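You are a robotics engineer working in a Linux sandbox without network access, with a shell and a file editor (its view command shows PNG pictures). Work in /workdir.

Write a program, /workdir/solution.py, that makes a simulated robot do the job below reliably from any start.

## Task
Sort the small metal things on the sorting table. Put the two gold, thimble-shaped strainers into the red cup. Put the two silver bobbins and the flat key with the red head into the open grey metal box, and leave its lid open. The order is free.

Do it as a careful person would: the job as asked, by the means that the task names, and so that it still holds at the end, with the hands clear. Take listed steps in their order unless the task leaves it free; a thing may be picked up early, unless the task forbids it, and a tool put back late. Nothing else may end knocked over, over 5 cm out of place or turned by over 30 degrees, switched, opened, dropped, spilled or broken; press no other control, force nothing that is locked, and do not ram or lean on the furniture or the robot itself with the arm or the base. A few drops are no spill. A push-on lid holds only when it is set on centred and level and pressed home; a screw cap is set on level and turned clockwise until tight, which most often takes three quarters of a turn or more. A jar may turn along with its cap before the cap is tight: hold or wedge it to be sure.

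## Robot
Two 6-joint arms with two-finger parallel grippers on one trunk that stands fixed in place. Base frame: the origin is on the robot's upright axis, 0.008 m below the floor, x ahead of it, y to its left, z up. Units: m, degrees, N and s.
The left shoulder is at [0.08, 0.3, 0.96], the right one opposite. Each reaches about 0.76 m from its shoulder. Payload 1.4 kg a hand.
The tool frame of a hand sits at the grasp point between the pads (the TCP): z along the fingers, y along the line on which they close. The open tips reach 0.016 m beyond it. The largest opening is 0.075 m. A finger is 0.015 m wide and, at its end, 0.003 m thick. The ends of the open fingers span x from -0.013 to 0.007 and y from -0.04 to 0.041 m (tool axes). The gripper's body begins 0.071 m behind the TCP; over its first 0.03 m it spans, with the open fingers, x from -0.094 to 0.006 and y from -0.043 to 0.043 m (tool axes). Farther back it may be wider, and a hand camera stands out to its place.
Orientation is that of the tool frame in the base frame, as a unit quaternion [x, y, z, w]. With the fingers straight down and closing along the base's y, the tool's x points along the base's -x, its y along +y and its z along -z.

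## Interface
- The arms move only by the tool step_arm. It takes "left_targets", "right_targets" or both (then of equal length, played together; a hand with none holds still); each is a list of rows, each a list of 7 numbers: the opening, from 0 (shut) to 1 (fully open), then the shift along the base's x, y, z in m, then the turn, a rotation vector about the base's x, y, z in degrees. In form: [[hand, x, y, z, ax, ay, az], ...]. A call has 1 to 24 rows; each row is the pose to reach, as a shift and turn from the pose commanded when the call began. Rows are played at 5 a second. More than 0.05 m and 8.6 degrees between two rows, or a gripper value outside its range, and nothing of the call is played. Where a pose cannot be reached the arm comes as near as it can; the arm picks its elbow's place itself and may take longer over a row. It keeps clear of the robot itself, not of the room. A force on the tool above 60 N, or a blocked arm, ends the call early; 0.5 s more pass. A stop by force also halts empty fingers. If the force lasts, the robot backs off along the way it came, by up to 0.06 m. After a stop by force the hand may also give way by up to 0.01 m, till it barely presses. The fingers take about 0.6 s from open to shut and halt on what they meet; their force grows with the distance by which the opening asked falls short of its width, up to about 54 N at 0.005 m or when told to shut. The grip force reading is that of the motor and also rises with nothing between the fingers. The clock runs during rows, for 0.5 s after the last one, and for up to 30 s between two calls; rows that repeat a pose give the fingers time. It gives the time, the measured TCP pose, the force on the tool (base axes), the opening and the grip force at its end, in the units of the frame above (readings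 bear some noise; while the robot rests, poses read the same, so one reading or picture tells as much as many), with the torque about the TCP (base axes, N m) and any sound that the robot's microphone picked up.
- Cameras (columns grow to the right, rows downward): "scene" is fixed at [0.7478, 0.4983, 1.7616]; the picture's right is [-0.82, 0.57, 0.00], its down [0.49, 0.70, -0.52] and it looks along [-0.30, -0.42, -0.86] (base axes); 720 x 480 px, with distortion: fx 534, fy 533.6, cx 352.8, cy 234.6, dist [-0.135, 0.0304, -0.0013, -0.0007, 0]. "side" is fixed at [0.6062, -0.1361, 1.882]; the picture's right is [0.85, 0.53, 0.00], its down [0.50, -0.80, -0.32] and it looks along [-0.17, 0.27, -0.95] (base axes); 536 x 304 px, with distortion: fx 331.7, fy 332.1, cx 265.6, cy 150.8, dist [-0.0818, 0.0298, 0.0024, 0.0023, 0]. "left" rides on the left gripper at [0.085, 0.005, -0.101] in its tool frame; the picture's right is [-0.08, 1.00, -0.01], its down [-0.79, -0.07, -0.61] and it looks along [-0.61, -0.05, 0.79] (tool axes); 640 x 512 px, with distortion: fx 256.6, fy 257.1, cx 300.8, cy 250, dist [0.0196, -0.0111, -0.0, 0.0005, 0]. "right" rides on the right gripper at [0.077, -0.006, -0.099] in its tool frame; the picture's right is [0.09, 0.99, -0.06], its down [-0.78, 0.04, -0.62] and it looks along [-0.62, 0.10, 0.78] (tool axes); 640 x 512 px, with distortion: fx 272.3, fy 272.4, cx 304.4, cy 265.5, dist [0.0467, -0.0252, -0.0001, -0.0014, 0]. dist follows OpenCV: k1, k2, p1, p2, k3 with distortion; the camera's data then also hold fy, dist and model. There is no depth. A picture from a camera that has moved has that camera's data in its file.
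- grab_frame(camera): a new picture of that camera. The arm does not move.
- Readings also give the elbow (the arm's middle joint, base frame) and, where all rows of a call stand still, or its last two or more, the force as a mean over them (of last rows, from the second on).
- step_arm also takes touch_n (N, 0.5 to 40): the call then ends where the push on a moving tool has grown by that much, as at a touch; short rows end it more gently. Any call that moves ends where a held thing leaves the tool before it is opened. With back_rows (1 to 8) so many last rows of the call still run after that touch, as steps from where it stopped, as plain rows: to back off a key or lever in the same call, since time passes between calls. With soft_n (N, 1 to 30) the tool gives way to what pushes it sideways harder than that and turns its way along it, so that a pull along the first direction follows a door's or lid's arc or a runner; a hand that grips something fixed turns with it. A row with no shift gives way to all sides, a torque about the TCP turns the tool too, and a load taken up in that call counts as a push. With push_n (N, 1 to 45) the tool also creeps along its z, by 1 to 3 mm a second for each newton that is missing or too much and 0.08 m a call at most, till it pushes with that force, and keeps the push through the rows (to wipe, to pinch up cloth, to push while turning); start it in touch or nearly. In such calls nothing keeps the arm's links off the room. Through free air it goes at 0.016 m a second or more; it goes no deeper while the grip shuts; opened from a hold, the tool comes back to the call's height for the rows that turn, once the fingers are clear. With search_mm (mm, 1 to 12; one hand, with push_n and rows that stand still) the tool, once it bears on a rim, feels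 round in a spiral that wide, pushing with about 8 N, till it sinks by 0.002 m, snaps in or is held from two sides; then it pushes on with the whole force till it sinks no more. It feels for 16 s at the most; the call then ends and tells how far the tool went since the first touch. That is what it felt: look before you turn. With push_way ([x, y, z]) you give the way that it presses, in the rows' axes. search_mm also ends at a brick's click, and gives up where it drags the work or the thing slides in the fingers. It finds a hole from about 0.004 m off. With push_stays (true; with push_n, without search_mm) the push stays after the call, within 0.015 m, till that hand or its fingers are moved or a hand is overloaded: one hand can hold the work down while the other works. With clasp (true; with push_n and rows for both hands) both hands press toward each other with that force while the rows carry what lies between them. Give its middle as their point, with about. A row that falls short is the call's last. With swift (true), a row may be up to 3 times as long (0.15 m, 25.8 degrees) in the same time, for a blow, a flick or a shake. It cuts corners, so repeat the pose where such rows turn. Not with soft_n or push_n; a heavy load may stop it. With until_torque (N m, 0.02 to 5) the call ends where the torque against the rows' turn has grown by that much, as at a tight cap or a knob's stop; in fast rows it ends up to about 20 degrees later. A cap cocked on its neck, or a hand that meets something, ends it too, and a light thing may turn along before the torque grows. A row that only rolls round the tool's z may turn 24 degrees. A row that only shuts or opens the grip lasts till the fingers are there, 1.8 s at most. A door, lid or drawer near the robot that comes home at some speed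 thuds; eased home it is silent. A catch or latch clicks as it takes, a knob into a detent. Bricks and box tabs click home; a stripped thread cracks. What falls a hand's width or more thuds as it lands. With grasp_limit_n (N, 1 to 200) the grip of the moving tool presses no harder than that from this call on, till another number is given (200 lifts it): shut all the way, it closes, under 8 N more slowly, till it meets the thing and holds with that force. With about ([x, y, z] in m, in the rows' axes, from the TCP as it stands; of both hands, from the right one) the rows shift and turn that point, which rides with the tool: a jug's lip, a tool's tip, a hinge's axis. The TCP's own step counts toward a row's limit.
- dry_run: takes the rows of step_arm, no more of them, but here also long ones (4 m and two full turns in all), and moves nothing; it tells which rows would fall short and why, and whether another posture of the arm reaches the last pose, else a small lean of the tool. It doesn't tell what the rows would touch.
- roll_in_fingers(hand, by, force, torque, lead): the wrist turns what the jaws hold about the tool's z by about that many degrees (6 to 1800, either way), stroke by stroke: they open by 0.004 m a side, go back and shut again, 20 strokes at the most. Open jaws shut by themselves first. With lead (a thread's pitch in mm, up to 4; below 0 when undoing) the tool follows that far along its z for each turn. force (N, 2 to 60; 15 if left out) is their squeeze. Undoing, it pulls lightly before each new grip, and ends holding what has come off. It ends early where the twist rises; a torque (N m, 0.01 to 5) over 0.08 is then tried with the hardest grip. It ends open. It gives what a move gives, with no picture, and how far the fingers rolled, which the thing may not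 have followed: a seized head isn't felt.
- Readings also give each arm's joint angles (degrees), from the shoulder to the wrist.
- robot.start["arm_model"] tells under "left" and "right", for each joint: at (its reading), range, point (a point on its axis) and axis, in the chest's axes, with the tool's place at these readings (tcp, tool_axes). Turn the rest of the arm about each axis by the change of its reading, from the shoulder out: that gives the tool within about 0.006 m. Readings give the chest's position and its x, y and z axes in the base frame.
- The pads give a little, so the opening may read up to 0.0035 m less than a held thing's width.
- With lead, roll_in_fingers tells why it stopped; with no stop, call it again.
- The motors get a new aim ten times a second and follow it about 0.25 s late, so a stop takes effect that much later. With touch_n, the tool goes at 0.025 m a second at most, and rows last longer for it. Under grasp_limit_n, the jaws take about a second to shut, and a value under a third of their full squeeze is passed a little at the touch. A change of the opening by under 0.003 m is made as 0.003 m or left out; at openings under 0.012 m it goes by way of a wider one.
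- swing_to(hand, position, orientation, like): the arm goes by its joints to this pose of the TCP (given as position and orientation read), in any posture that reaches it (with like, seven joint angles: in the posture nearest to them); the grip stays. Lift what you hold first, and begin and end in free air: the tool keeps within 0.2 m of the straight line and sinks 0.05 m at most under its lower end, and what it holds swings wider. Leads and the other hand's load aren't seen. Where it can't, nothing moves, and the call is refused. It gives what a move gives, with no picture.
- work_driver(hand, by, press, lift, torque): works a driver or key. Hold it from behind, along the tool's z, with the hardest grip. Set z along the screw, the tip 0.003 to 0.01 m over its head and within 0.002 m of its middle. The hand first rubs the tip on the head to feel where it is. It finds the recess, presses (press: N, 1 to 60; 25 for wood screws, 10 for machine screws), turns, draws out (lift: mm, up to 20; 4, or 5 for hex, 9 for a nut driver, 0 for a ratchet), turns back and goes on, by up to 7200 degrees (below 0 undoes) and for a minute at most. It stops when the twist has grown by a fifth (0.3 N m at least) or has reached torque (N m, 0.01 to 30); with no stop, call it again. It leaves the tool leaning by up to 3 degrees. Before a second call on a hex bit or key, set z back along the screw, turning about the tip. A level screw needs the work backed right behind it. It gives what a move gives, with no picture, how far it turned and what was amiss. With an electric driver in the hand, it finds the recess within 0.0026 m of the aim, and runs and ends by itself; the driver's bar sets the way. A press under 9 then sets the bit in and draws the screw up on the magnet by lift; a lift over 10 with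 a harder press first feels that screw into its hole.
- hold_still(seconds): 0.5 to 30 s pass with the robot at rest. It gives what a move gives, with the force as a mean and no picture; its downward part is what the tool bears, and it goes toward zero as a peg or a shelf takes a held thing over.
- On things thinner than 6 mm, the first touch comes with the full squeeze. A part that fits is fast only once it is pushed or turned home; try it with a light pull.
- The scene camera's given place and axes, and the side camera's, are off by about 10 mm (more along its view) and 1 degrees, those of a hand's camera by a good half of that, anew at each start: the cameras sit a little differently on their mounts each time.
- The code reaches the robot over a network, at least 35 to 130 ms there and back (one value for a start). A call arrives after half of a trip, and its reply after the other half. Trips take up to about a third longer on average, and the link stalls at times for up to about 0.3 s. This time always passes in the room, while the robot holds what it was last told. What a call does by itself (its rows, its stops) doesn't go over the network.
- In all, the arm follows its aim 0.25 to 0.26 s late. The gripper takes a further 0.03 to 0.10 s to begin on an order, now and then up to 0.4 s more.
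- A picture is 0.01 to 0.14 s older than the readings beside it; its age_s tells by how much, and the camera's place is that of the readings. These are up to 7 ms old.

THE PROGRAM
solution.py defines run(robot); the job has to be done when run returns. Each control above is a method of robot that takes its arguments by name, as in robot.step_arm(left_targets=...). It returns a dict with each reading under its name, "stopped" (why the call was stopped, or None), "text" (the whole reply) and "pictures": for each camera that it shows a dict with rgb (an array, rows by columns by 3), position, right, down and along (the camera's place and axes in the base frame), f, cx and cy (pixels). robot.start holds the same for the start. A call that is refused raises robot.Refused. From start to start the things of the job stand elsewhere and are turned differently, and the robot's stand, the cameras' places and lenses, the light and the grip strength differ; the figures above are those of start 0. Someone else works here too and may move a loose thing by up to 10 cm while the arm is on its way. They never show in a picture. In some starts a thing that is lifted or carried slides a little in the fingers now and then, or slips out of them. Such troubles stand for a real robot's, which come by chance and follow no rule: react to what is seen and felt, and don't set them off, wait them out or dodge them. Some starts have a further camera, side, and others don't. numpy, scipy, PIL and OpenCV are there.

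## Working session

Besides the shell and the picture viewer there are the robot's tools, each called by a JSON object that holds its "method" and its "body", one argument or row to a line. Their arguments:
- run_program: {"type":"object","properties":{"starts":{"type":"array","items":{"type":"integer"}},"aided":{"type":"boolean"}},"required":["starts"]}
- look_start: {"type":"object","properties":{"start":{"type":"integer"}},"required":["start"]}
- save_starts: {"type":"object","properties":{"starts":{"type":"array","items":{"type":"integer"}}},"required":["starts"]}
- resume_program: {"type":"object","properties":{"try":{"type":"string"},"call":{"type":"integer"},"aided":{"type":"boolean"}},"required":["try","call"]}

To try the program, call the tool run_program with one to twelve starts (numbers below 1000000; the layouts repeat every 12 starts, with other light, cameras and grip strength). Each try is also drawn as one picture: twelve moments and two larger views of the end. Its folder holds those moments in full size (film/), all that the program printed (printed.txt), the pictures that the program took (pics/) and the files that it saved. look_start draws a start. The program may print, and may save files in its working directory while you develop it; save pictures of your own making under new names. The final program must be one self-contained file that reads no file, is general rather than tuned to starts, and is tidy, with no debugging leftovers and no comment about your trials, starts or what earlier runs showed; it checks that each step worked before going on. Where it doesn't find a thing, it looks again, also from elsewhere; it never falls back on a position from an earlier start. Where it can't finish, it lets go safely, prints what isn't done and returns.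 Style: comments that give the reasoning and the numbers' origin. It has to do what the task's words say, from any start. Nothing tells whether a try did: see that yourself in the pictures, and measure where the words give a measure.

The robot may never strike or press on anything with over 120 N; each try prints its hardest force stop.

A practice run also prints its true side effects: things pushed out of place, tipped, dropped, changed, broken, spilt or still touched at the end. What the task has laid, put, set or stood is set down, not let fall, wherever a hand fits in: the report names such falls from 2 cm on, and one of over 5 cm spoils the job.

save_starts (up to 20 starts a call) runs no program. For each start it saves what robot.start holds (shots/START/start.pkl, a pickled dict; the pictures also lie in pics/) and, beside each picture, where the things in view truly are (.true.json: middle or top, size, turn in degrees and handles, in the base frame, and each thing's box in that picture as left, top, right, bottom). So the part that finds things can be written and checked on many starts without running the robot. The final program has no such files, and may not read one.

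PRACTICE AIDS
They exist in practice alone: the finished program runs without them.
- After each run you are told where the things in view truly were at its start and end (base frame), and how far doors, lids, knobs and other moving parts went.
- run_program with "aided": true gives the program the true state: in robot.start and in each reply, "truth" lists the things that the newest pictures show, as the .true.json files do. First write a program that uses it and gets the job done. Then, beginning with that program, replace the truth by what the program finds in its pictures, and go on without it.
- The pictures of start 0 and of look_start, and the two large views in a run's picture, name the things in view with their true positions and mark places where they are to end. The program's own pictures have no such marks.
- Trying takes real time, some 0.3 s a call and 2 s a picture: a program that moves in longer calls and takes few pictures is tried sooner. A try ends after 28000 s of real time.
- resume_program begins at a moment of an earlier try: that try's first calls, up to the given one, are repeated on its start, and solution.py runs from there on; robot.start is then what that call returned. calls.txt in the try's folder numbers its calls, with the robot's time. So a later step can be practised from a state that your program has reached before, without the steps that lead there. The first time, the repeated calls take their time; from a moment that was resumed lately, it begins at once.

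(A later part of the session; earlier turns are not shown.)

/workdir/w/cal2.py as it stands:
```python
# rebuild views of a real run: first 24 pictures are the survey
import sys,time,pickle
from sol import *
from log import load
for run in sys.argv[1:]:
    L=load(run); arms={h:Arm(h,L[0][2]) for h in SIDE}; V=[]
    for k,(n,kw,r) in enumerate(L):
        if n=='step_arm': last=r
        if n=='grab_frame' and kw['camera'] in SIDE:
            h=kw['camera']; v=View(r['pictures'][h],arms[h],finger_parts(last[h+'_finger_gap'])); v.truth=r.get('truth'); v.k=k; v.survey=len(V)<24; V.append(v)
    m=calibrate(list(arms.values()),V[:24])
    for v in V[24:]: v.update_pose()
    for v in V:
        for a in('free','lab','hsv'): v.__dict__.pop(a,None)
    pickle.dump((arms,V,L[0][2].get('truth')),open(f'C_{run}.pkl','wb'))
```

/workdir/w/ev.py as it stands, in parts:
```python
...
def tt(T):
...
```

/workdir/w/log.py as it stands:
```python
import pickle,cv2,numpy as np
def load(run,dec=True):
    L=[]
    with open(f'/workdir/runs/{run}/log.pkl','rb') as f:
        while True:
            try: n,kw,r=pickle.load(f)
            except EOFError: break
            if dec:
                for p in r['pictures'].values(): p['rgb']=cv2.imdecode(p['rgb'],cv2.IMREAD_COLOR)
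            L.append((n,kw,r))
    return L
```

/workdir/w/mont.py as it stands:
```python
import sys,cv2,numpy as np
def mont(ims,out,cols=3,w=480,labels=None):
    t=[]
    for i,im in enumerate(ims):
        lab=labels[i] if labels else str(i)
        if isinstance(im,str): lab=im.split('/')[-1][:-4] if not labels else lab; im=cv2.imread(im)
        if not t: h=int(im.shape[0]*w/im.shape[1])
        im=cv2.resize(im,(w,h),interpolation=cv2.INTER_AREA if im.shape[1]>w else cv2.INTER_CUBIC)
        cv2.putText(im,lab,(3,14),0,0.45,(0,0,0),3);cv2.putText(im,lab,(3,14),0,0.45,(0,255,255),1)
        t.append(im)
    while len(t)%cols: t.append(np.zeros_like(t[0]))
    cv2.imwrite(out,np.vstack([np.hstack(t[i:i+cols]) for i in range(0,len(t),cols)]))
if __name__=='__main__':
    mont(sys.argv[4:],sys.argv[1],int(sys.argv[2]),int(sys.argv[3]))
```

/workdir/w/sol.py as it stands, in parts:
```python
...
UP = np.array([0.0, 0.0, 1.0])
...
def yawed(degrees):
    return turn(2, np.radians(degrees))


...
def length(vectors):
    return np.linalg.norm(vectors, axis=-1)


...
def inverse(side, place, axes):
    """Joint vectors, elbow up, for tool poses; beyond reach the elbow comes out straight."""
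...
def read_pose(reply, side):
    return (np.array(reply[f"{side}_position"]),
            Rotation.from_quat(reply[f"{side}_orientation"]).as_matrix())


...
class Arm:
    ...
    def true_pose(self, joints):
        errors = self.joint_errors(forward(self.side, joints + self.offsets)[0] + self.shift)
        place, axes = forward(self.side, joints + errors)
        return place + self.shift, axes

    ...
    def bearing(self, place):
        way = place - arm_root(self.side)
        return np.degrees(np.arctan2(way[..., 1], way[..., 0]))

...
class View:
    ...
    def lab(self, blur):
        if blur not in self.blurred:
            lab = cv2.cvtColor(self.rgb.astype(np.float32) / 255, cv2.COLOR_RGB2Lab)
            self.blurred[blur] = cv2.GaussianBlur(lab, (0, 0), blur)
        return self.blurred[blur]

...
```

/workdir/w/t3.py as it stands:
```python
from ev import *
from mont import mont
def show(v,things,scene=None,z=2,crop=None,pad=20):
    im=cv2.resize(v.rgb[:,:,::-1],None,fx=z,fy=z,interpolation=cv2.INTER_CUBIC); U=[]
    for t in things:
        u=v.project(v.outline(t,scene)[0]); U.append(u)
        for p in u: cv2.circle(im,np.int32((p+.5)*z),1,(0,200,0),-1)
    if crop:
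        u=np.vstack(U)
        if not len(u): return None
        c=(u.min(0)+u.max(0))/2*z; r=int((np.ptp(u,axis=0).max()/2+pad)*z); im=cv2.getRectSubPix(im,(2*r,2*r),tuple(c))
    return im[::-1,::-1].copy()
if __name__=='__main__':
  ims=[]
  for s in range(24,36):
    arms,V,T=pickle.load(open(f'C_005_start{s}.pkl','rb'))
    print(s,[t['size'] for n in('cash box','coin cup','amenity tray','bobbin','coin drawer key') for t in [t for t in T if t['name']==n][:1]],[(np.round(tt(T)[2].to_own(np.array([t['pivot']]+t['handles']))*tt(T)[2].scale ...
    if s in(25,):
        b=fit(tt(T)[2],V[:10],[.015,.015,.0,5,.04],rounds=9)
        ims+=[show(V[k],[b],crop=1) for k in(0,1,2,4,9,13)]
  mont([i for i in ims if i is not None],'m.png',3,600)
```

{"method": "run_program", "body": {
  "starts": [24,26,30,32,35],
  "aided": true
}}

```text
start 24: the program ran to its end; ended at 378 s after 215 calls; force stops 0; side effects: none; picture: runs/008_start24/film.png
truly, at the start (base frame, m): inlet strainer middle [0.537, -0.001, 0.892], turned -53.0 degrees; coin cup middle [0.675, 0.017, 0.893], turned 60.0 degrees; inlet strainer middle [0.489, -0.16, 0.888], turned -150.0 degrees; bobbin middle [0.511, 0.119, 0.878], turned -85.0 degrees; cash box middle [0.561, 0.344, 0.894], turned -88.0 degrees; bobbin middle [0.449, 0.374, 0.874], turned 17.0 degrees; coin drawer key middle [0.423, 0.219, 0.871], turned -168.0 degrees; amenity tray middle [0.522, 0.06, 0.875], turned -81.0 degrees; cash box lid middle [0.69, 0.349, 1.001], turned to 105.0 degrees (shut 0.0, open 105.0); table napkin middle [0.465, 0.712, 0.886], its own corners [[0.482, 0.802, 0.868], [0.547, 0.669, 0.905], [0.467, 0.58, 0.87], [0.42, 0.737, 0.868]], 35% lying open; ticket printer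 print key middle [0.746, 0.341, 0.916], slid to -0.0 (shut 0.0, open 0.003)
truly, at the end (base frame, m): inlet strainer middle [0.693, 0.01, 0.892], turned -45.0 degrees; coin cup middle [0.675, 0.017, 0.893], turned 60.0 degrees; inlet strainer middle [0.662, 0.007, 0.892], turned -140.0 degrees; bobbin middle [0.523, 0.275, 0.878], turned -58.0 degrees; cash box middle [0.561, 0.344, 0.894], turned -88.0 degrees; bobbin middle [0.562, 0.309, 0.878], turned 20.0 degrees; coin drawer key middle [0.538, 0.379, 0.875], turned -175.0 degrees; table napkin middle [0.465, 0.712, 0.886], its own corners [[0.482, 0.802, 0.868], [0.547, 0.669, 0.905], [0.467, 0.58, 0.87], [0.42, 0.737, 0.868]], 35% lying open; cash box lid middle [0.69, 0.349, 1.001], turned to 105.0 degrees (shut 0.0, open 105.0); amenity tray middle [0.522, 0.06, 0.875], turned -81.0 degrees
truly, parts that move: cash box lid turns from 0 (shut) to 105 (open) degrees: 105 at the start, 105 to 105 on the way, 105 at the end; ticket printer print key slides from 0 (shut) to 3 (open) mm: -0 at the start, -0 to -0 on the way, -0 at the end; ticket printer lid turns from 0 (shut) to 100 (open) degrees: -0 at the start, -0 to -0 on the way, -0 at the end; laundry scale tare button slides from 0 (shut) to 2 (open) mm: -0 at the start, -0 to -0 on the way, -0 at the end
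Looking again, as the strainer is no longer where it was.

start 26: the program ran to its end; ended at 386 s after 223 calls; force stops 0; side effects: none; picture: runs/008_start26/film.png
truly, at the start (base frame, m): inlet strainer middle [0.486, -0.031, 0.89], turned 70.0 degrees; coin cup middle [0.656, -0.001, 0.891], turned -126.0 degrees; inlet strainer middle [0.496, -0.15, 0.886], turned -145.0 degrees; bobbin middle [0.482, 0.033, 0.876], turned 29.0 degrees; cash box middle [0.568, 0.253, 0.892], turned -90.0 degrees; bobbin middle [0.441, 0.261, 0.872], turned 70.0 degrees; coin drawer key middle [0.442, 0.171, 0.869], turned -118.0 degrees; amenity tray middle [0.493, -0.01, 0.873], turned -85.0 degrees; cash box lid middle [0.698, 0.254, 1.0], turned to 105.0 degrees (shut 0.0, open 105.0); table napkin middle [0.485, 0.624, 0.884], its own corners [[0.505, 0.713, 0.866], [0.565, 0.578, 0.903], [0.482, 0.492, 0.868], [0.441, 0.651, 0.866]], 35% lying open; ticket printer print key middle [0.753, 0.244, 0.914], slid to -0.0 (shut 0.0, open 0.003); ticket printer middle [0.8, 0.244, 0.921], turned -90.0 degrees; laundry scale tare button middle [0.795, -0.137, 0.93], slid to -0.0 (shut 0.0, open 0.002); wool scarf middle [0.655, 0.658, 0.903], its own corners [[0.683, 0.466, 0.892], [0.791, 0.413, 0.89], [0.582, 0.811, 0.905], [0.517, 0.887, 0.867]], 20% lying open
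truly, at the end (base frame, m): inlet strainer middle [0.667, -0.005, 0.89], turned 84.0 degrees; coin cup middle [0.648, -0.003, 0.891], turned -128.0 degrees; inlet strainer middle [0.631, -0.012, 0.89], turned -127.0 degrees; bobbin middle [0.59, 0.183, 0.876], turned 57.0 degrees; cash box middle [0.568, 0.253, 0.892], turned -90.0 degrees; bobbin middle [0.545, 0.216, 0.876], turned 70.0 degrees; coin drawer key middle [0.554, 0.288, 0.873], turned 174.0 degrees; table napkin middle [0.485, 0.624, 0.884], its own corners [[0.505, 0.713, 0.866], [0.565, 0.578, 0.903], [0.482, 0.492, 0.868], [0.441, 0.651, 0.866]], 35% lying open; cash box lid middle [0.698, 0.254, 1.0], turned to 105.0 degrees (shut 0.0, open 105.0)
truly, parts that move: cash box lid turns from 0 (shut) to 105 (open) degrees: 105 at the start, 105 to 105 on the way, 105 at the end; ticket printer print key slides from 0 (shut) to 3 (open) mm: -0 at the start, -0 to -0 on the way, -0 at the end; laundry scale tare button slides from 0 (shut) to 2 (open) mm: -0 at the start, -0 to -0 on the way, -0 at the end; ticket printer lid turns from 0 (shut) to 100 (open) degrees: -0 at the start, -0 to -0 on the way, -0 at the end
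Looking again, as something near it has been moved.
Looking again, as the cup has been moved.
Looking again, as the box has been moved.

start 30: the program ran to its end; ended at 275 s after 162 calls; force stops 0; side effects: none; picture: runs/008_start30/film.png
truly, at the start (base frame, m): inlet strainer middle [0.487, -0.031, 0.883], turned -88.0 degrees; coin cup middle [0.716, -0.117, 0.884], turned 22.0 degrees; inlet strainer middle [0.453, -0.243, 0.879], turned 42.0 degrees; bobbin middle [0.526, 0.003, 0.869], turned -127.0 degrees; cash box middle [0.605, 0.246, 0.885], turned -95.0 degrees; bobbin middle [0.457, 0.228, 0.865], turned 113.0 degrees; coin drawer key middle [0.468, 0.135, 0.862], turned 54.0 degrees; amenity tray middle [0.508, -0.035, 0.866], turned -102.0 degrees; cash box lid middle [0.733, 0.234, 0.992], turned to 105.0 degrees (shut 0.0, open 105.0); table napkin middle [0.559, 0.624, 0.877], its own corners [[0.588, 0.71, 0.859], [0.634, 0.57, 0.896], [0.544, 0.493, 0.861], [0.518, 0.654, 0.859]], 35% lying open; ticket printer print key middle [0.788, 0.219, 0.907], slid to -0.0 (shut 0.0, open 0.003); laundry scale tare button middle [0.818, -0.183, 0.923], slid to -0.0 (shut 0.0, open 0.002)
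truly, at the end (base frame, m): inlet strainer middle [0.731, -0.118, 0.883], turned -143.0 degrees; coin cup middle [0.715, -0.116, 0.884], turned 22.0 degrees; inlet strainer middle [0.699, -0.118, 0.883], turned 51.0 degrees; bobbin middle [0.559, 0.181, 0.869], turned -101.0 degrees; cash box middle [0.605, 0.246, 0.885], turned -95.0 degrees; bobbin middle [0.6, 0.211, 0.869], turned 119.0 degrees; coin drawer key middle [0.603, 0.288, 0.866], turned -6.0 degrees; table napkin middle [0.559, 0.624, 0.877], its own corners [[0.588, 0.71, 0.859], [0.634, 0.57, 0.896], [0.544, 0.493, 0.861], [0.518, 0.654, 0.859]], 35% lying open
truly, parts that move: cash box lid turns from 0 (shut) to 105 (open) degrees: 105 at the start, 105 to 105 on the way, 105 at the end; ticket printer print key slides from 0 (shut) to 3 (open) mm: -0 at the start, -0 to -0 on the way, -0 at the end; laundry scale tare button slides from 0 (shut) to 2 (open) mm: -0 at the start, -0 to -0 on the way, -0 at the end; ticket printer lid turns from 0 (shut) to 100 (open) degrees: -0 at the start, -0 to -0 on the way, -0 at the end

start 32: the program ran to its end; ended at 681 s after 379 calls; force stops 0; side effects: none; picture: runs/008_start32/film.png
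truly, at the start (base frame, m): inlet strainer middle [0.493, -0.035, 0.885], turned -141.0 degrees; coin cup middle [0.683, 0.017, 0.886], turned -22.0 degrees; inlet strainer middle [0.425, -0.198, 0.881], turned -143.0 degrees; bobbin middle [0.456, 0.071, 0.871], turned 43.0 degrees; cash box middle [0.564, 0.278, 0.889], turned -91.0 degrees; bobbin middle [0.45, 0.403, 0.867], turned 101.0 degrees; coin drawer key middle [0.423, 0.231, 0.864], turned -120.0 degrees; amenity tray middle [0.48, 0.023, 0.868], turned -89.0 degrees; cash box lid middle [0.704, 0.277, 1.005], turned to 105.0 degrees (shut 0.0, open 105.0); table napkin middle [0.489, 0.66, 0.879], its own corners [[0.511, 0.749, 0.861], [0.568, 0.613, 0.898], [0.484, 0.529, 0.863], [0.446, 0.687, 0.861]], 35% lying open; ticket printer middle [0.799, 0.276, 0.916], turned -91.0 degrees; laundry scale tare button middle [0.785, -0.092, 0.925], slid to -0.0 (shut 0.0, open 0.002)
truly, at the end (base frame, m): inlet strainer middle [0.664, 0.022, 0.888], turned -127.0 degrees; coin cup middle [0.679, 0.019, 0.886], turned -23.0 degrees; inlet strainer middle [0.698, 0.019, 0.885], turned -138.0 degrees; bobbin middle [0.513, 0.203, 0.872], turned 71.0 degrees; cash box middle [0.564, 0.278, 0.889], turned -91.0 degrees; bobbin middle [0.542, 0.319, 0.872], turned 103.0 degrees; coin drawer key middle [0.552, 0.245, 0.868], turned 178.0 degrees; table napkin middle [0.489, 0.66, 0.879], its own corners [[0.511, 0.749, 0.861], [0.568, 0.613, 0.898], [0.484, 0.529, 0.863], [0.446, 0.687, 0.861]], 35% lying open; cash box lid middle [0.704, 0.277, 1.005], turned to 105.0 degrees (shut 0.0, open 105.0)
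truly, parts that move: cash box lid turns from 0 (shut) to 105 (open) degrees: 105 at the start, 105 to 105 on the way, 105 at the end; laundry scale tare button slides from 0 (shut) to 2 (open) mm: -0 at the start, -0 to -0 on the way, -0 at the end; ticket printer lid turns from 0 (shut) to 100 (open) degrees: -0 at the start, -0 to -0 on the way, -0 at the end; ticket printer print key slides from 0 (shut) to 3 (open) mm: -0 at the start, -0 to -0 on the way, -0 at the end
Looking again, as something near it has been moved.
Looking again, as the strainer does not go down into the cup.
Looking again, as the box does not stay in one place.
Looking again, as the box has been moved.
Looking again, as the box does not stay in one place.
Looking again, as the box has been moved.

start 35: the program ran to its end; ended at 514 s after 291 calls; force stops 0; side effects: none; picture: runs/008_start35/film.png
truly, at the start (base frame, m): inlet strainer middle [0.596, -0.082, 0.886], turned 86.0 degrees; coin cup middle [0.749, -0.024, 0.888], turned 96.0 degrees; inlet strainer middle [0.704, -0.213, 0.882], turned 1.0 degrees; bobbin middle [0.594, -0.016, 0.873], turned 157.0 degrees; cash box middle [0.652, 0.21, 0.89], turned -93.0 degrees; bobbin middle [0.514, 0.231, 0.869], turned 68.0 degrees; coin drawer key middle [0.521, 0.167, 0.865], turned -56.0 degrees; amenity tray middle [0.584, -0.065, 0.869], turned -91.0 degrees; table napkin middle [0.589, 0.586, 0.881], its own corners [[0.614, 0.673, 0.863], [0.667, 0.535, 0.899], [0.579, 0.454, 0.864], [0.547, 0.614, 0.863]], 35% lying open; cash box lid middle [0.786, 0.204, 1.001], turned to 105.0 degrees (shut 0.0, open 105.0)
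truly, at the end (base frame, m): inlet strainer middle [0.772, -0.018, 0.879], turned 116.0 degrees; coin cup middle [0.758, -0.022, 0.888], turned 96.0 degrees; inlet strainer middle [0.734, -0.028, 0.905], turned 35.0 degrees; bobbin middle [0.659, 0.127, 0.873], turned -177.0 degrees; cash box middle [0.652, 0.202, 0.89], turned -99.0 degrees; bobbin middle [0.626, 0.166, 0.873], turned 73.0 degrees; coin drawer key middle [0.652, 0.237, 0.87], turned -16.0 degrees; table napkin middle [0.589, 0.586, 0.881], its own corners [[0.614, 0.673, 0.863], [0.667, 0.535, 0.899], [0.579, 0.454, 0.864], [0.547, 0.614, 0.863]], 35% lying open
truly, parts that move: cash box lid turns from 0 (shut) to 105 (open) degrees: 105 at the start, 105 to 105 on the way, 105 at the end; ticket printer print key slides from 0 (shut) to 3 (open) mm: -0 at the start, -0 to -0 on the way, -0 at the end; laundry scale tare button slides from 0 (shut) to 2 (open) mm: -0 at the start, -0 to -0 on the way, -0 at the end; ticket printer lid turns from 0 (shut) to 100 (open) degrees: -0 at the start, -0 to -0 on the way, -0 at the end
Looking again, as the cup has been moved.
Looking again, as the box is not to be seen.
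Looking again, as the box is not to be seen.
Looking again, as the box does not stay in one place.
Looking again, as the box is not to be seen.
```

```bash
cd /workdir/w && python rep.py 008
```

```text
## 008_start24
53 ALL z-3; 70 ALL; 78 g strainer 18 dz-0; 84 fall7; 90 MOVED strainer [0.49, -0.16] by [29 41  0] yaw 1; 90 SETBACK the strainer is no longer where it was; 107 ALL; 124 ALL; 132 g strainer 19 dz-0; 138 fall15; 150 g bobbin 23 dz2; 156 fall-1; 168 g key 25 dz4; 175 fall6; 187 g bobbin 24 dz2; 194 fall1; 214 ALL; 215 cpu 48
## 008_start26
53 ALL z-5; 56 SETBACK something near it has been moved; 73 ALL; 82 g strainer 19 dz-3; 89 fall2; 101 g strainer 19 dz-0; 106 MOVED strainer [0.65, -0.01] by [-10   4  -8] yaw 1; 109 fall-1; 112 MOVED cup [0.66, -0.0] by [-8 -2  0] yaw -2; 112 MOVED strainer [0.67, -0.01] by [-7  2  0] yaw 0; 112 SETBACK the cup has been moved; 129 ALL; 137 g bobbin 24 dz1; 143 fall0; 155 g key 25 dz4; 163 fall2; 166 SETBACK the box has been moved; 183 ALL; 192 g bobbin 24 dz0; 195 MOVED tray [0.49, -0.01] by [3 5 0] yaw -2; 197 MOVED bobbin [0.58, 0.18] by [ 7  1 -8] yaw 1; 202 fall0; 222 ALL; 223 cpu 49
## 008_start30
53 ALL z-6; 61 g strainer 19 dz0; 67 fall13; 78 g strainer 20 dz-0; 84 fall19; 87 MOVED strainer [0.72, -0.12] by [9 0 0] yaw -3; 96 g bobbin 24 dz1; 102 fall1; 114 g key 25 dz5; 122 fall3; 134 g bobbin 24 dz0; 141 fall4; 161 ALL; 162 cpu 30
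## 008_start32
53 ALL z-3; 56 SETBACK something near it has been moved; 73 ALL; 82 g strainer 20 dz-2; 92 SETBACK the strainer does not go down into the cup; 110 ALL; 119 g strainer 20 dz-5; 125 fall2; 138 g key 25 dz3; 145 MOVED key [0.54, 0.24] by [79 48  5] yaw -355; 147 MOVED key [0.62, 0.29] by [-55 -45  -8] yaw 356; 150 MOVED key [0.56, 0.25] by [40 27 14] yaw -358; 155 SETBACK the box does not stay in one place; 173 ALL; 183 g key 25 dz3; 191 fall4; 194 SETBACK the box has been moved; 212 ALL; 229 ALL; 237 g bobbin 24 dz-1; 242 MOVED bobbin [0.54, 0.32] by [ 36 -35  -3] yaw -3; 244 MOVED bobbin [0.58, 0.28] by [-13  29  -6] yaw 2; 246 MOVED bobbin [0.56, 0.31] by [ 24 -17  10] yaw 0; 250 SETBACK the box does not stay in one place; 268 ALL; 285 ALL; 293 g bobbin 24 dz-0; 298 MOVED bobbin [0.54, 0.32] by [ 36 -33  -3] yaw -3; 300 MOVED bobbin [0.58, 0.29] by [-36  27  -7] yaw 2; 304 fall1; 315 g bobbin 24 dz-0; 322 fall1; 325 SETBACK the box has been moved; 342 ALL; 351 g strainer 19 dz-1; 357 fall34; 360 MOVED cup [0.68, 0.02] by [-4  1  0] yaw -1; 360 MOVED strainer [0.69, 0.02] by [-25   0  -2] yaw 3; 378 ALL; 379 cpu 87
## 008_start35
53 ALL z-4; 61 g strainer 19 dz-4; 67 fall25; 70 MOVED cup [0.75, -0.02] by [10  2  0] yaw -1; 70 SETBACK the cup has been moved; 87 ALL; 97 g strainer 19 dz1; 103 fall26; 106 MOVED strainer [0.77, -0.02] by [ 5  2 -1] yaw 1; 116 g bobbin 24 dz-0; 122 fall-1; 135 g key 25 dz3; 143 fall4; 153 g bobbin 24 dz-1; 162 SETBACK the box is not to be seen; 180 ALL; 189 g bobbin 24 dz-2; 192 MOVED tray [0.58, -0.06] by [5 0 0] yaw -1; 196 SETBACK the box is not to be seen; 214 ALL; 223 g bobbin 23 dz-1; 230 MOVED bobbin [0.63, 0.17] by [-5 -5  0] yaw -6; 230 MOVED bobbin [0.77, 0.39] by [ -18 -148  -16] yaw 4; 230 MOVED box [0.65, 0.21] by [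 0 -7  0] yaw -6; 230 MOVED key [0.63, 0.25] by [ 3 -6  0] yaw -6; 232 MOVED bobbin [0.75, 0.24] by [-4 18 -5] yaw -14; 236 SETBACK the box does not stay in one place; 254 ALL; 263 g bobbin 23 dz-2; 270 fall-0; 273 SETBACK the box is not to be seen; 290 ALL; 291 cpu 53
```

```bash
cd /workdir/w && export OMP_NUM_THREADS=1 OPENBLAS_NUM_THREADS=1; (python cal2.py 008_start{24,26,30} & python cal2.py 008_start{32,35}; wait); for s in 26 32; do grep -E '^\[5[3-6]\]|^     ' ../runs/008_start$s/out.txt | grep -v search | head -19 | cut -c1-150; done; grep -hE 'again box|search box' ../runs/008_start3[25]/out.txt | cut -c1-130 | head -40
cat > t7.py <<'EOF'
from t3 import *
ims=[];lab=[]
for a in sys.argv[2:]:
    run,ks=a.split(':'); arms,V,T=pickle.load(open(f'C_{run}.pkl','rb')); K={v.k:v for v in V}
    for k in map(int,ks.split(',')):
        ims.append(show(K[k],[replace(t,place=t.place-.004*UP) for t in tt(K[k].truth or []) if t.shape in sys.argv[1]],None,1)); lab.append(f'{run[-2:]} {k}')
mont(ims,'m.png',3,500,lab)
EOF
python t7.py box,cup 008_start32:141,145,194 008_start35:156,226,273
```

```text
[53] calibrated 3373 (array([-0.3,  0.1, -0.7,  4.6,  0.6, -1.8]), array([ 0.0074,  0.0052, -0.0093])) (array([ 0.4, -0.5, -0.1,  1.9, -1.6, -0.6]), a
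[53] all 0.8612 
     box [0.5699 0.2528 0.8612] 1 1.01 0.33 
     cup [ 0.6571 -0.0023  0.8612] 0 1.01 0.56 
     tray [ 0.4918 -0.0111  0.8612] 5 1.01 0.48 
     key [0.4487 0.1842 0.8612] 242 1.00 0.40 
     strainer [ 0.4958 -0.151   0.8612] 0 1.00 0.45 
     strainer [ 0.4863 -0.0328  0.8652] 0 1.00 0.34 
     bobbin [0.4412 0.2612 0.8612] 0 1.00 0.37 
     bobbin [0.4813 0.0314 0.8652] 0 1.00 0.31
[53] == sort strainer [ 0.4863 -0.0328  0.8652]
[53] offer left 0.04156389761481923 0.7475360764925096 1.220486122472059
[53] offer right 0.12489301277146818 1.4468391045342885 1.182989016818159
[54]   move r [ 0.28 -0.4   1.03] err [ 1.6  0.3 -1.9] tilt 15 [1.9, -0.4, 1.9] 0.075
[55]   move l [ 0.4822 -0.0296  0.9526] err [-0.7 -0.1  3.4] tilt 51 [1.2, -1.3, 1.2] 0.0431
[56]    again strainer [ 0.4863 -0.0328  0.8652] [-1.2 -3.   0. ] 0 28
[56]    again cup [ 0.6571 -0.0023  0.8612] [-4.6 -2.1  0. ] 0 54
[56]    again tray [ 0.4918 -0.0111  0.8612] [0. 0. 0.] 0 0
[56] SETBACK something near it has been moved
[53] calibrated 4272 (array([-0.3, -0.4,  0. ,  2.2,  0.5, -4.2]), array([-0.007 ,  0.0063,  0.0089])) (array([ 0.3, -0.7,  0.1,  1.1, -0.5,  0.8]), a
[53] all 0.8578 
     box [0.5674 0.2769 0.8578] -0 1.08 0.29 
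     cup [0.6827 0.0168 0.8578] 0 1.00 0.57 
     tray [0.4797 0.0226 0.8578] 1 1.00 0.53 
     key [0.4299 0.243  0.8578] 240 1.00 0.43 
     strainer [ 0.4251 -0.1978  0.8578] 0 1.00 0.49 
     strainer [ 0.494  -0.0349  0.8618] 0 1.00 0.39 
     bobbin [0.4505 0.4023 0.8578] 0 1.00 0.39 
     bobbin [0.4567 0.0709 0.8618] 0 1.00 0.38
[53] == sort strainer [ 0.494  -0.0349  0.8618]
[53] offer left 0.33349864773282495 2.4888495063164617 1.2412966529328149
[53] offer right 0.5833333333333334 5.402661601957171 1.2130058900861393
[54]   move r [ 0.28 -0.4   1.03] err [-0.4 -0.5  0.6] tilt 15 [2.9, 0.2, 1.2] 0.075
[55]   move l [ 0.4898 -0.0316  0.9528] err [-1.3  1.7  0.9] tilt 51 [-3.7, 3.0, 0.0] 0.043
[56]    again strainer [ 0.494  -0.0349  0.8618] [ 1.5 -3.1  0. ] 0 31
[56]    again tray [0.4797 0.0226 0.8578] [0. 0. 0.] 0 0
[56] SETBACK something near it has been moved
     box [0.5591 0.2788 0.8578] -1 1.08 0.27 
[53] search box 24 box [0.567 0.277] 0.29;
[73]    again box [0.5674 0.2769 0.8578] [-8.2  1.9  0. ] 0 27
[110]    again box [0.5591 0.2788 0.8578] [0.2 1.4 0. ] -1 23
[110] search box 8 box [0.564 0.279] 0.27; box [ 0.448 -0.541] 0.18;
[130]    again box [0.5642 0.2794 0.8578] [-0.9  0.3  0. ] 0 25
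[143]    again box [0.5642 0.2794 0.8578] [-0.2  3.2  0. ] -1 24
[143] search box 1 box [0.621 0.325] 0.34; box [0.621 0.377] 0.27;
[145]    again box [0.6209 0.3249 0.8578] [-0.9 -6.5  0. ] 2 14
[145] search box 1 box [0.565 0.279] 0.48; box [0.724 0.154] 0.17;
[147]    again box [0.5653 0.2792 0.8578] [ 1.3 -1.9  0. ] 0 25
[147] search box 1 box [0.605 0.31 ] 0.33; box [0.607 0.381] 0.25;
[150]    again box [0.6054 0.3103 0.8578] [-6.5 -4.4  0. ] 1 17
[150] search box 1 box [0.564 0.279] 0.45; box [0.565 0.279] 0.45; box [0.733 0.119] 0.19;
[173]    again box [0.5644 0.2791 0.8578] [0.2 0.1 0. ] 0 27
[188]    again box [0.5646 0.2792 0.8578] [1.8 0.6 0. ] 0 30
[194]    again box [0.5665 0.2798 0.8578] [0.2 0.1 0. ] -1 23
[194] search box 1 box [0.607 0.312] 0.35; box [0.617 0.277] 0.30; box [0.739 0.393] 0.18;
[212]    again box [0.6072 0.3119 0.8578] [ 1.3 -7.2  0. ] -3 10
[212] search box 8 box [0.564 0.279] 0.26; box [ 0.459 -0.539] 0.17;
[229]    again box [0.5643 0.2791 0.8578] [-2.  -0.9  0. ] -1 27
[240]    again box [0.5623 0.2782 0.8578] [3.3 0.5 0. ] 0 20
[240] search box 1 box [0.599 0.245] 0.30;
[242]    again box [0.5993 0.2452 0.8578] [1.3 1.3 0. ] -1 14
[242] search box 1 box [0.567 0.276] 0.38; box [0.586 0.276] 0.35; box [0.577 0.374] 0.28;
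[244]    again box [0.5666 0.2759 0.8578] [-1.3  3.5  0. ] 0 23
[244] search box 1 box [0.591 0.256] 0.30; box [0.738 0.126] 0.18;
[246]    again box [0.5905 0.2558 0.8578] [ 3.  -0.4  0. ] -2 13
[246] search box 1 box [0.566 0.276] 0.41; box [0.566 0.276] 0.41; box [0.891 0.474] 0.18;
[268]    again box [0.5664 0.2761 0.8578] [-6.8  4.3  0. ] -1 23
[268] search box 8 box [ 0.441 -0.529] 0.20; box [0.556 0.288] 0.20;
[285]    again box [0.5596 0.2804 0.8578] [-1.  -4.2  0. ] 0 25
[285] search box 16 box [0.564 0.278] 0.27;
[296]    again box [0.5638 0.2784 0.8578] [-0.5 -6.1  0. ] 2 20
[296] search box 1 box [0.601 0.249] 0.28;
[298]    again box [0.6005 0.249  0.8578] [5.5 0.7 0. ] -3 13
[298] search box 1 box [0.566 0.276] 0.39; box [0.584 0.276] 0.36; box [0.584 0.276] 0.36;
[300]    again box [0.5664 0.2762 0.8578] [0.5 2.7 0. ] 0 29
[307]    again box [0.5669 0.2789 0.8578] [-0.2 -1.8  0. ] 0 28
[318]    again box [0.5667 0.2771 0.8578] [-7.2  1.9  0. ] 0 27
[325]    again box [0.5595 0.279  0.8578] [ 3.9 -1.1  0. ] 0 26Traceback (most recent call last):
  File "/workdir/w/t7.py", line 6, in <module>
    ims.append(show(K[k],[replace(t,place=t.place-.004*UP) for t in tt(K[k].truth or []) if t.shape in sys.argv[1]],None,1)); lab.append(f'{run[-2:]} {k}')
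                    ~^^^
KeyError: 141
```

```bash
cd /workdir/w && python t7.py box,cup 008_start32:143,145,240 008_start35:160,230,273 || grep -E 'again box' ../runs/008_start35/out.txt | cut -c1-80
```

```text
[87]    again box [0.6523 0.2103 0.8576] [-2.  -1.8  0. ] -1 31
[119]    again box [0.6502 0.2085 0.8576] [1.  0.7 0. ] 1 36
[125]    again box [0.6512 0.2092 0.8576] [0.2 0.9 0. ] 0 36
[127]    again box [0.6515 0.2101 0.8576] [-1.  -1.4  0. ] 0 18
[140]    again box [0.6515 0.2101 0.8576] [0.1 1.7 0. ] 0 37
[146]    again box [0.6515 0.2118 0.8576] [-0.  -0.1  0. ] 0 36
[156]    again box [0.6515 0.2116 0.8576] [0. 0. 0.] 0 0
[158]    again box [0.8136 0.3172 0.8576] [-2.2  4.1  0. ] 5 11
[180]    again box [0.8136 0.3172 0.8576] [ 6.9 -8.9  0. ] -4 18
[192]    again box [0.6517 0.2124 0.8576] [0. 0. 0.] 0 0
[214]    again box [0.6517 0.2124 0.8576] [-2.5 -0.4  0. ] 0 27
[226]    again box [0.6491 0.212  0.8576] [0. 0. 0.] 0 0
[228]    again box [0.8165 0.3149 0.8576] [ 7.8 -5.4  0. ] -3 9
[230]    again box [0.7322 0.1844 0.8576] [11.7 -3.4  0. ] 8 10
[232]    again box [0.7355 0.1924 0.8576] [-10.8  -0.9   0. ] -6 21
[254]    again box [0.7247 0.1915 0.8576] [ 6.6 -7.8  0. ] 7 14
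[266]    again box [0.6427 0.2048 0.8576] [ 5.6 -2.3  0. ] -1 36
[273]    again box [0.6483 0.2026 0.8576] [0. 0. 0.] 0 0
[290]    again box [0.6483 0.2026 0.8576] [0.4 0.5 0. ] 0 29Traceback (most recent call last):
  File "/workdir/w/t7.py", line 6, in <module>
    ims.append(show(K[k],[replace(t,place=t.place-.004*UP) for t in tt(K[k].truth or []) if t.shape in sys.argv[1]],None,1)); lab.append(f'{run[-2:]} {k}')
                    ~^^^
KeyError: 160
```

```bash
cd /workdir/w && python t7.py box,cup 008_start32:143,145,240 008_start35:156,119,273
```

```text
(no output)
```

View /workdir/w/m.png

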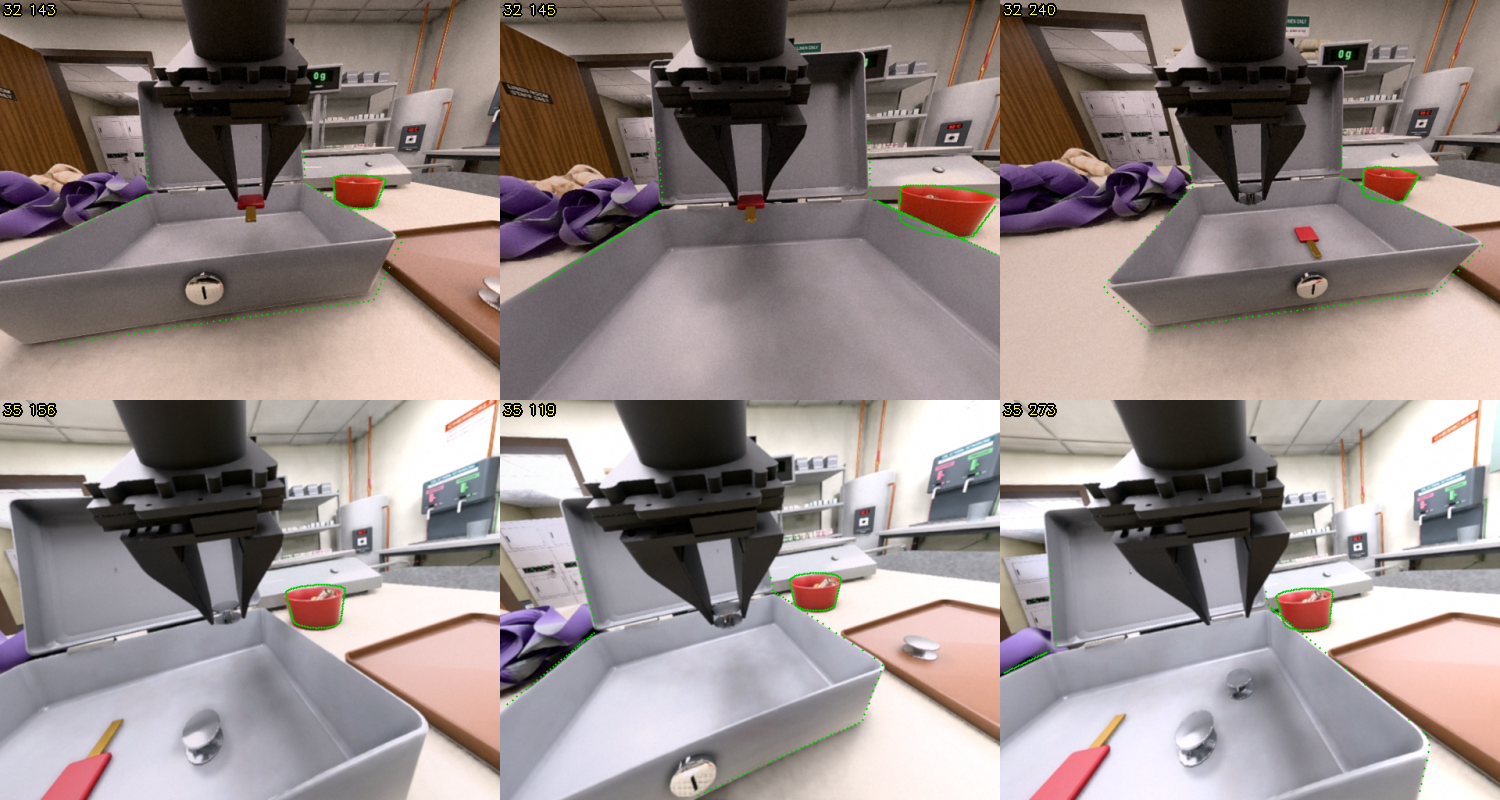

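```bash
cd /workdir/w && cat > cupt.py <<'EOF'
from ev import *
from log import load
np.set_printoptions(precision=0)
for a in sys.argv[1:]:
    run,*rs=a.split(':'); L=load(run,False); arms=pickle.load(open(f'C_{run}.pkl','rb'))[0]; print(run)
    for rr in rs:
      for k in range(*map(int,rr.split('-'))):
        n,kw,r=L[k]
        if n!='step_arm': continue
        h='left' if 'left_targets' in kw else 'right'; p,R=arms[h].true_pose(inverse(h,*read_pose(r,h))); B=yawed(arms[h].bearing(p))
        T=r['truth']; c=[t for t in T if t['name']=='coin cup']; S=sorted([t for t in T if t['name']=='inlet strainer'],key=lambda t:length(t['centre']-p))
        if not c: continue
        c0=np.r_[c[0]['centre'][:2],c[0]['foot_top_z'][0]]
        print(k,h[0],'cup',c0[:2]*1000,c[0]['tilt'],'tcp',(p-c0)@B*1000,'tilt',round(np.degrees(np.arccos(-R[2,2]))),'gap',round(r[h+'_finger_gap']*1000),*[f"| {(np.r_[t['centre'][:2],t['foot_top_z'][0]]-c0)@B*1000} t{t['tilt']}" for t in S],np.array(r[h+'_ft_force'])@B)
EOF
python cupt.py 008_start26:82-93:101-113 008_start32:82-92:119-129:351-361 008_start35:61-71:97-107; grep -h 'again cup' ../runs/008_start{26,32,35}/out.txt | cut -c1-80 | awk '{printf "%s;", $0} END {print ""}' | sed 's/  */ /g; s/again cup//g'
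```

```text
008_start26
82 l cup [656.  -1.] 0 tcp [-117. -132.   29.] tilt 51 gap 19 | [-115. -131.    4.] t0 | [ -33. -216.    0.] t0 [-1. -0.  0.]
83 l cup [656.  -1.] 0 tcp [-118. -131.   92.] tilt 51 gap 19 | [-116. -131.   64.] t1 | [ -34. -216.    0.] t0 [-2. -1. -4.]
84 l cup [656.  -1.] 0 tcp [ 13.   1. 105.] tilt 55 gap 19 | [ 8. -5. 81.] t4 | [ -76. -205.    0.] t0 [-14.   0.  -3.]
86 l cup [656.  -1.] 0 tcp [17.  6. 97.] tilt 55 gap 19 | [11.  1. 72.] t4 | [ -78. -204.    0.] t0 [-8. -0. -2.]
87 l cup [656.  -1.] 0 tcp [15.  1. 38.] tilt 54 gap 19 | [15. -0. 14.] t2 | [ -76. -205.    0.] t0 [-4. -1.  0.]
88 l cup [656.  -1.] 0 tcp [18.  3. 38.] tilt 55 gap 19 | [17.  0. 14.] t3 | [ -76. -205.    0.] t0 [ 5. -1.  0.]
89 l cup [656.  -1.] 0 tcp [17.  5. 32.] tilt 54 gap 19 | [17.  3.  7.] t3 | [ -77. -205.    0.] t0 [ 5. -1.  0.]
90 l cup [657.  -1.] 0 tcp [16.  4. 32.] tilt 54 gap 26 | [18.  2.  4.] t0 | [ -78. -205.    0.] t0 [-4.  1. -1.]
91 l cup [657.  -1.] 0 tcp [ 20.   7. 104.] tilt 56 gap 26 | [18.  2.  4.] t0 | [ -79. -205.    0.] t0 [-5.  0. -0.]
101 r cup [657.  -1.] 0 tcp [-201.  -88.   28.] tilt 51 gap 19 | [-201.  -87.    0.] t0 | [ 14. -11.   4.] t0 [ 0. -0.  1.]
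102 r cup [657.  -1.] 0 tcp [-201.  -87.   96.] tilt 50 gap 19 | [-201.  -87.   67.] t1 | [ 14. -11.   4.] t0 [ 0. -1. -2.]
103 r cup [657.  -1.] 0 tcp [-13.  -7. 105.] tilt 51 gap 19 | [-14.  -8.  80.] t0 | [ 13. -13.   4.] t0 [-14.  -1.  -3.]
105 r cup [657.  -1.] 0 tcp [-19.   2.  99.] tilt 49 gap 19 | [-21.   1.  72.] t2 | [ 12. -13.   4.] t0 [ 3. -1.  0.]
107 r cup [657.  -1.] 0 tcp [-19.   1. 103.] tilt 49 gap 19 | [-21.   1.  76.] t2 | [ 12. -13.   4.] t0 [-8. -1. -3.]
108 r cup [657.  -1.] 0 tcp [-15.   1.  57.] tilt 46 gap 19 | [-17.   2.  29.] t5 | [ 12. -13.   4.] t0 [-7. -0. -0.]
109 r cup [650.  -1.] 0 tcp [-12.  -2.  33.] tilt 44 gap 19 | [-13.  -1.   5.] t7 | [ 14. -13.   4.] t0 [ 7. -0.  2.]
110 r cup [648.  -3.] 0 tcp [-10.  -0.  38.] tilt 45 gap 26 | [-19.  -0.   4.] t0 | [ 16. -10.   4.] t0 [-5.  0. -1.]
111 r cup [648.  -3.] 0 tcp [-10.  -0.  91.] tilt 48 gap 26 | [-19.  -0.   4.] t0 | [ 16. -10.   4.] t0 [-4. -0. -2.]
008_start32
82 l cup [683.  17.] 0 tcp [-120. -156.   31.] tilt 51 gap 20 | [-118. -158.    4.] t0 | [ -73. -328.    0.] t0 [-3. -0.  0.]
83 l cup [683.  17.] 0 tcp [-122. -156.   94.] tilt 50 gap 20 | [-120. -158.   64.] t1 | [ -73. -328.    0.] t0 [-0. -1. -3.]
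84 l cup [683.  17.] 0 tcp [  7.   1. 112.] tilt 60 gap 20 | [ 9. -3. 84.] t9 | [-146. -302.    0.] t0 [-7. -0. -3.]
86 l cup [683.  17.] 0 tcp [ 10.   5. 108.] tilt 61 gap 20 | [13.  0. 79.] t10 | [-148. -301.    0.] t0 [-2. -2. -2.]
87 l cup [683.  17.] 0 tcp [11.  5. 77.] tilt 59 gap 20 | [14.  3. 49.] t8 | [-148. -301.    0.] t0 [-1.  0.  1.]
88 l cup [683.  17.] 0 tcp [ 12.   4. 108.] tilt 61 gap 20 | [14.  3. 78.] t10 | [-148. -302.    0.] t0 [9. 0. 1.]
89 l cup [683.  17.] 0 tcp [-122. -154.  102.] tilt 51 gap 20 | [-120. -154.   73.] t0 | [ -74. -328.    0.] t0 [ 6.  1. -0.]
90 l cup [683.  17.] 0 tcp [-122. -155.   47.] tilt 51 gap 20 | [-120. -154.   19.] t1 | [ -74. -328.    0.] t0 [1. 1. 1.]
91 l cup [683.  17.] 0 tcp [-122. -155.   32.] tilt 51 gap 20 | [-120. -155.    4.] t1 | [ -74. -328.    0.] t0 [1. 1. 3.]
119 l cup [683.  17.] 0 tcp [  22. -336.   25.] tilt 48 gap 20 | [  21. -336.    0.] t0 | [ -71. -182.    4.] t0 [-4. -0. -0.]
120 l cup [683.  17.] 0 tcp [  22. -336.   94.] tilt 47 gap 20 | [  20. -336.   68.] t1 | [ -71. -182.    4.] t0 [-8. -0. -4.]
121 l cup [683.  17.] 0 tcp [  6.   0. 119.] tilt 61 gap 20 | [ 5. -2. 93.] t13 | [-151. -124.    4.] t0 [-9. -1. -2.]
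123 l cup [683.  17.] 0 tcp [  7.   4. 107.] tilt 60 gap 20 | [ 6.  2. 80.] t12 | [-152. -123.    4.] t0 [13.  0.  2.]
124 l cup [683.  17.] 0 tcp [ 8.  6. 60.] tilt 57 gap 20 | [ 7.  5. 35.] t9 | [-152. -122.    4.] t0 [-10.  -1.  -1.]
125 l cup [683.  18.] 0 tcp [ 6.  4. 33.] tilt 56 gap 20 | [6. 5. 7.] t8 | [-152. -123.    4.] t0 [7. 0. 1.]
126 l cup [682.  20.] 0 tcp [ 8.  3. 33.] tilt 56 gap 28 | [7. 4. 4.] t0 | [-150. -125.    4.] t0 [-4. -0. -2.]
127 l cup [682.  20.] 0 tcp [ 10.   2. 129.] tilt 62 gap 28 | [7. 4. 4.] t0 | [-150. -125.    4.] t0 [-0. -0. -1.]
351 l cup [682.  20.] 0 tcp [-119. -153.   33.] tilt 51 gap 19 | [-118. -154.    4.] t0 | [6. 6. 4.] t0 [-1.  0.  0.]
352 l cup [682.  20.] 0 tcp [-119. -153.   95.] tilt 50 gap 19 | [-119. -153.   64.] t1 | [6. 6. 4.] t0 [ 1.  0. -2.]
353 l cup [682.  20.] 0 tcp [-27. -11. 128.] tilt 64 gap 19 | [-24. -14.  98.] t13 | [7. 4. 4.] t0 [-7. -2. -2.]
355 l cup [682.  20.] 0 tcp [-25.  -7. 123.] tilt 63 gap 19 | [-22. -10.  93.] t13 | [7. 4. 4.] t0 [-7. -1. -1.]
356 l cup [682.  20.] 0 tcp [-28.  -6.  81.] tilt 62 gap 19 | [-25.  -8.  51.] t12 | [7. 4. 4.] t0 [-0. -1.  2.]
357 l cup [682.  20.] 0 tcp [-27.  -6.  68.] tilt 62 gap 19 | [-24.  -8.  38.] t12 | [7. 4. 4.] t0 [-0. -0.  2.]
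358 l cup [679.  19.] 0 tcp [-24.  -4.  69.] tilt 63 gap 26 | [-15.  -4.   2.] t16 | [17.  8.  4.] t0 [-1. -0.  2.]
359 l cup [679.  19.] 0 tcp [-22.  -3. 116.] tilt 63 gap 26 | [-15.  -4.   2.] t16 | [17.  8.  4.] t0 [-1. -1. -2.]
008_start35
61 r cup [749. -24.] 0 tcp [-167.    3.   29.] tilt 48 gap 19 | [-163.    2.    4.] t0 | [-113. -158.    0.] t0 [-3.  0.  1.]
62 r cup [749. -24.] 0 tcp [-167.    3.   93.] tilt 47 gap 19 | [-164.    3.   68.] t1 | [-113. -158.    0.] t0 [-0. -0. -3.]
63 r cup [749. -24.] 0 tcp [-33.   2. 137.] tilt 68 gap 19 | [-27.   2. 112.] t20 | [-112. -158.    0.] t0 [-3.  0. -0.]
65 r cup [749. -24.] 0 tcp [-32.   1. 126.] tilt 68 gap 19 | [-26.   2. 101.] t20 | [-112. -159.    0.] t0 [3. 0. 1.]
66 r cup [749. -24.] 0 tcp [-32.   0.  79.] tilt 64 gap 19 | [-27.   0.  55.] t16 | [-112. -159.    0.] t0 [-4.  1.  0.]
67 r cup [749. -24.] 0 tcp [-33.  -0.  55.] tilt 62 gap 19 | [-27.   0.  31.] t15 | [-112. -159.    0.] t0 [-15.   1.  -1.]
68 r cup [759. -21.] 0 tcp [-43.   2.  56.] tilt 62 gap 26 | [ 8. -1. -7.] t103 | [-123. -158.    0.] t0 [-1.  0. -1.]
69 r cup [759. -21.] 0 tcp [-42.  -0. 130.] tilt 68 gap 26 | [ 8. -2. -6.] t102 | [-122. -158.    0.] t0 [14. -0.  1.]
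97 r cup [759. -21.] 0 tcp [ -86. -179.   30.] tilt 48 gap 19 | [ -82. -180.    0.] t0 | [ 8. -0. -6.] t102 [1. 0. 0.]
98 r cup [759. -21.] 0 tcp [ -87. -179.   97.] tilt 48 gap 19 | [ -83. -181.   67.] t0 | [ 8. -0. -6.] t102 [-5. -0. -2.]
99 r cup [759. -21.] 0 tcp [-36.  -2. 139.] tilt 71 gap 19 | [-27.  -3. 110.] t23 | [ 8. -2. -6.] t102 [ 1. -1.  2.]
101 r cup [759. -21.] 0 tcp [-35.   3. 142.] tilt 72 gap 19 | [-25.   2. 112.] t24 | [ 8. -2. -6.] t102 [-3. -1.  1.]
102 r cup [759. -21.] 0 tcp [-34.   2.  77.] tilt 66 gap 19 | [-26.   1.  47.] t18 | [ 8. -2. -6.] t102 [ 0. -0.  0.]
103 r cup [759. -21.] 0 tcp [-34.   2.  62.] tilt 66 gap 19 | [-26.   1.  32.] t18 | [ 8. -2. -6.] t102 [-7.  1.  0.]
104 r cup [757. -22.] 0 tcp [-32.   2.  62.] tilt 66 gap 26 | [-24.   3.  16.] t40 | [15. -2. -7.] t102 [ 3. -1. -0.]
105 r cup [758. -22.] 0 tcp [-33.   3. 134.] tilt 72 gap 26 | [-25.   3.  16.] t40 | [14. -2. -7.] t103 [ 5. -0.  0.]
[56]  [ 0.6571 -0.0023 0.8612] [-4.6 -2.1 0. ] 0 54;[73]  [ 0.6571 -0.0023 0.8612] [0.3 2.8 0. ] 0 58;[85]  [0.6574 0.0005 0.8612] [ 7.1 -0.6 0. ] 0 37;[92]  [0.6638 0.0004 0.8612] [ 2.3 -2.4 0. ] 0 47;[104]  [ 0.6661 -0.002 0.8612] [-7.7 6.1 0. ] 0 24;[106]  [0.6563 0.0002 0.8612] [0.3 0. 0. ] 0 53;[112]  [0.6565 0.0003 0.8612] [-8.6 -2.4 0. ] 0 53;[129]  [ 0.6479 -0.0021 0.8612] [-0.6 -2. 0. ] 0 55;[183]  [ 0.6473 -0.0041 0.8612] [1.7 2.2 0. ] 0 57;[222]  [ 0.649 -0.0019 0.8612] [-0.9 -0.2 0. ] 0 57;[73]  [0.6827 0.0168 0.8578] [-1.1 1.8 0. ] 0 59;[85]  [0.6815 0.0187 0.8578] [4.7 0.4 0. ] 0 50;[110]  [0.6862 0.019 0.8578] [-3.7 -0.7 0. ] 0 58;[122]  [0.6826 0.0183 0.8578] [1.9 1.3 0. ] 0 48;[128]  [0.6845 0.0196 0.8578] [-0.3 -1.1 0. ] 0 46;[173]  [0.6842 0.0185 0.8578] [-3.3 1.6 0. ] 0 56;[212]  [0.6809 0.02 0.8578] [ 0.2 -0.1 0. ] 0 57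;[229]  [0.6811 0.0199 0.8578] [-0.1 -0.4 0. ] 0 56;[268]  [0.681 0.0196 0.8578] [0.6 0.4 0. ] 0 57;[285]  [0.6815 0.0199 0.8578] [-0.2 -0.5 0. ] 0 56;[342]  [0.6813 0.0195 0.8578] [0.3 0.5 0. ] 0 57;[354]  [0.6816 0.02 0.8578] [1.5 1.9 0. ] 0 50;[360]  [0.6831 0.0219 0.8578] [-1.9 -1. 0. ] 0 53;[378]  [0.6812 0.0208 0.8578] [-3.5 -0.9 0. ] 0 58;[64]  [ 0.7451 -0.0228 0.8576] [ 1.3 -1.5 0. ] 0 45;[70]  [ 0.7465 -0.0243 0.8576] [10.3 3.5 0. ] 0 52;[87]  [ 0.7568 -0.0208 0.8576] [-1.8 -1.7 0. ] 0 55;[100]  [ 0.755 -0.0225 0.8576] [0.3 3.8 0. ] 0 38;[106]  [ 0.7553 -0.0187 0.8576] [-0.7 -1.1 0. ] 0 43;[180]  [ 0.7546 -0.0198 0.8576] [-1.2 -0.5 0. ] 0 56;[214]  [ 0.7534 -0.0203 0.8576] [-0.9 -0.4 0. ] 0 57;[254]  [ 0.7524 -0.0207 0.8576] [0.7 0.6 0. ] 0 56;[290]  [ 0.7531 -0.0201 0.8576] [-1.1 -0.7 0. ] 0 57;
```

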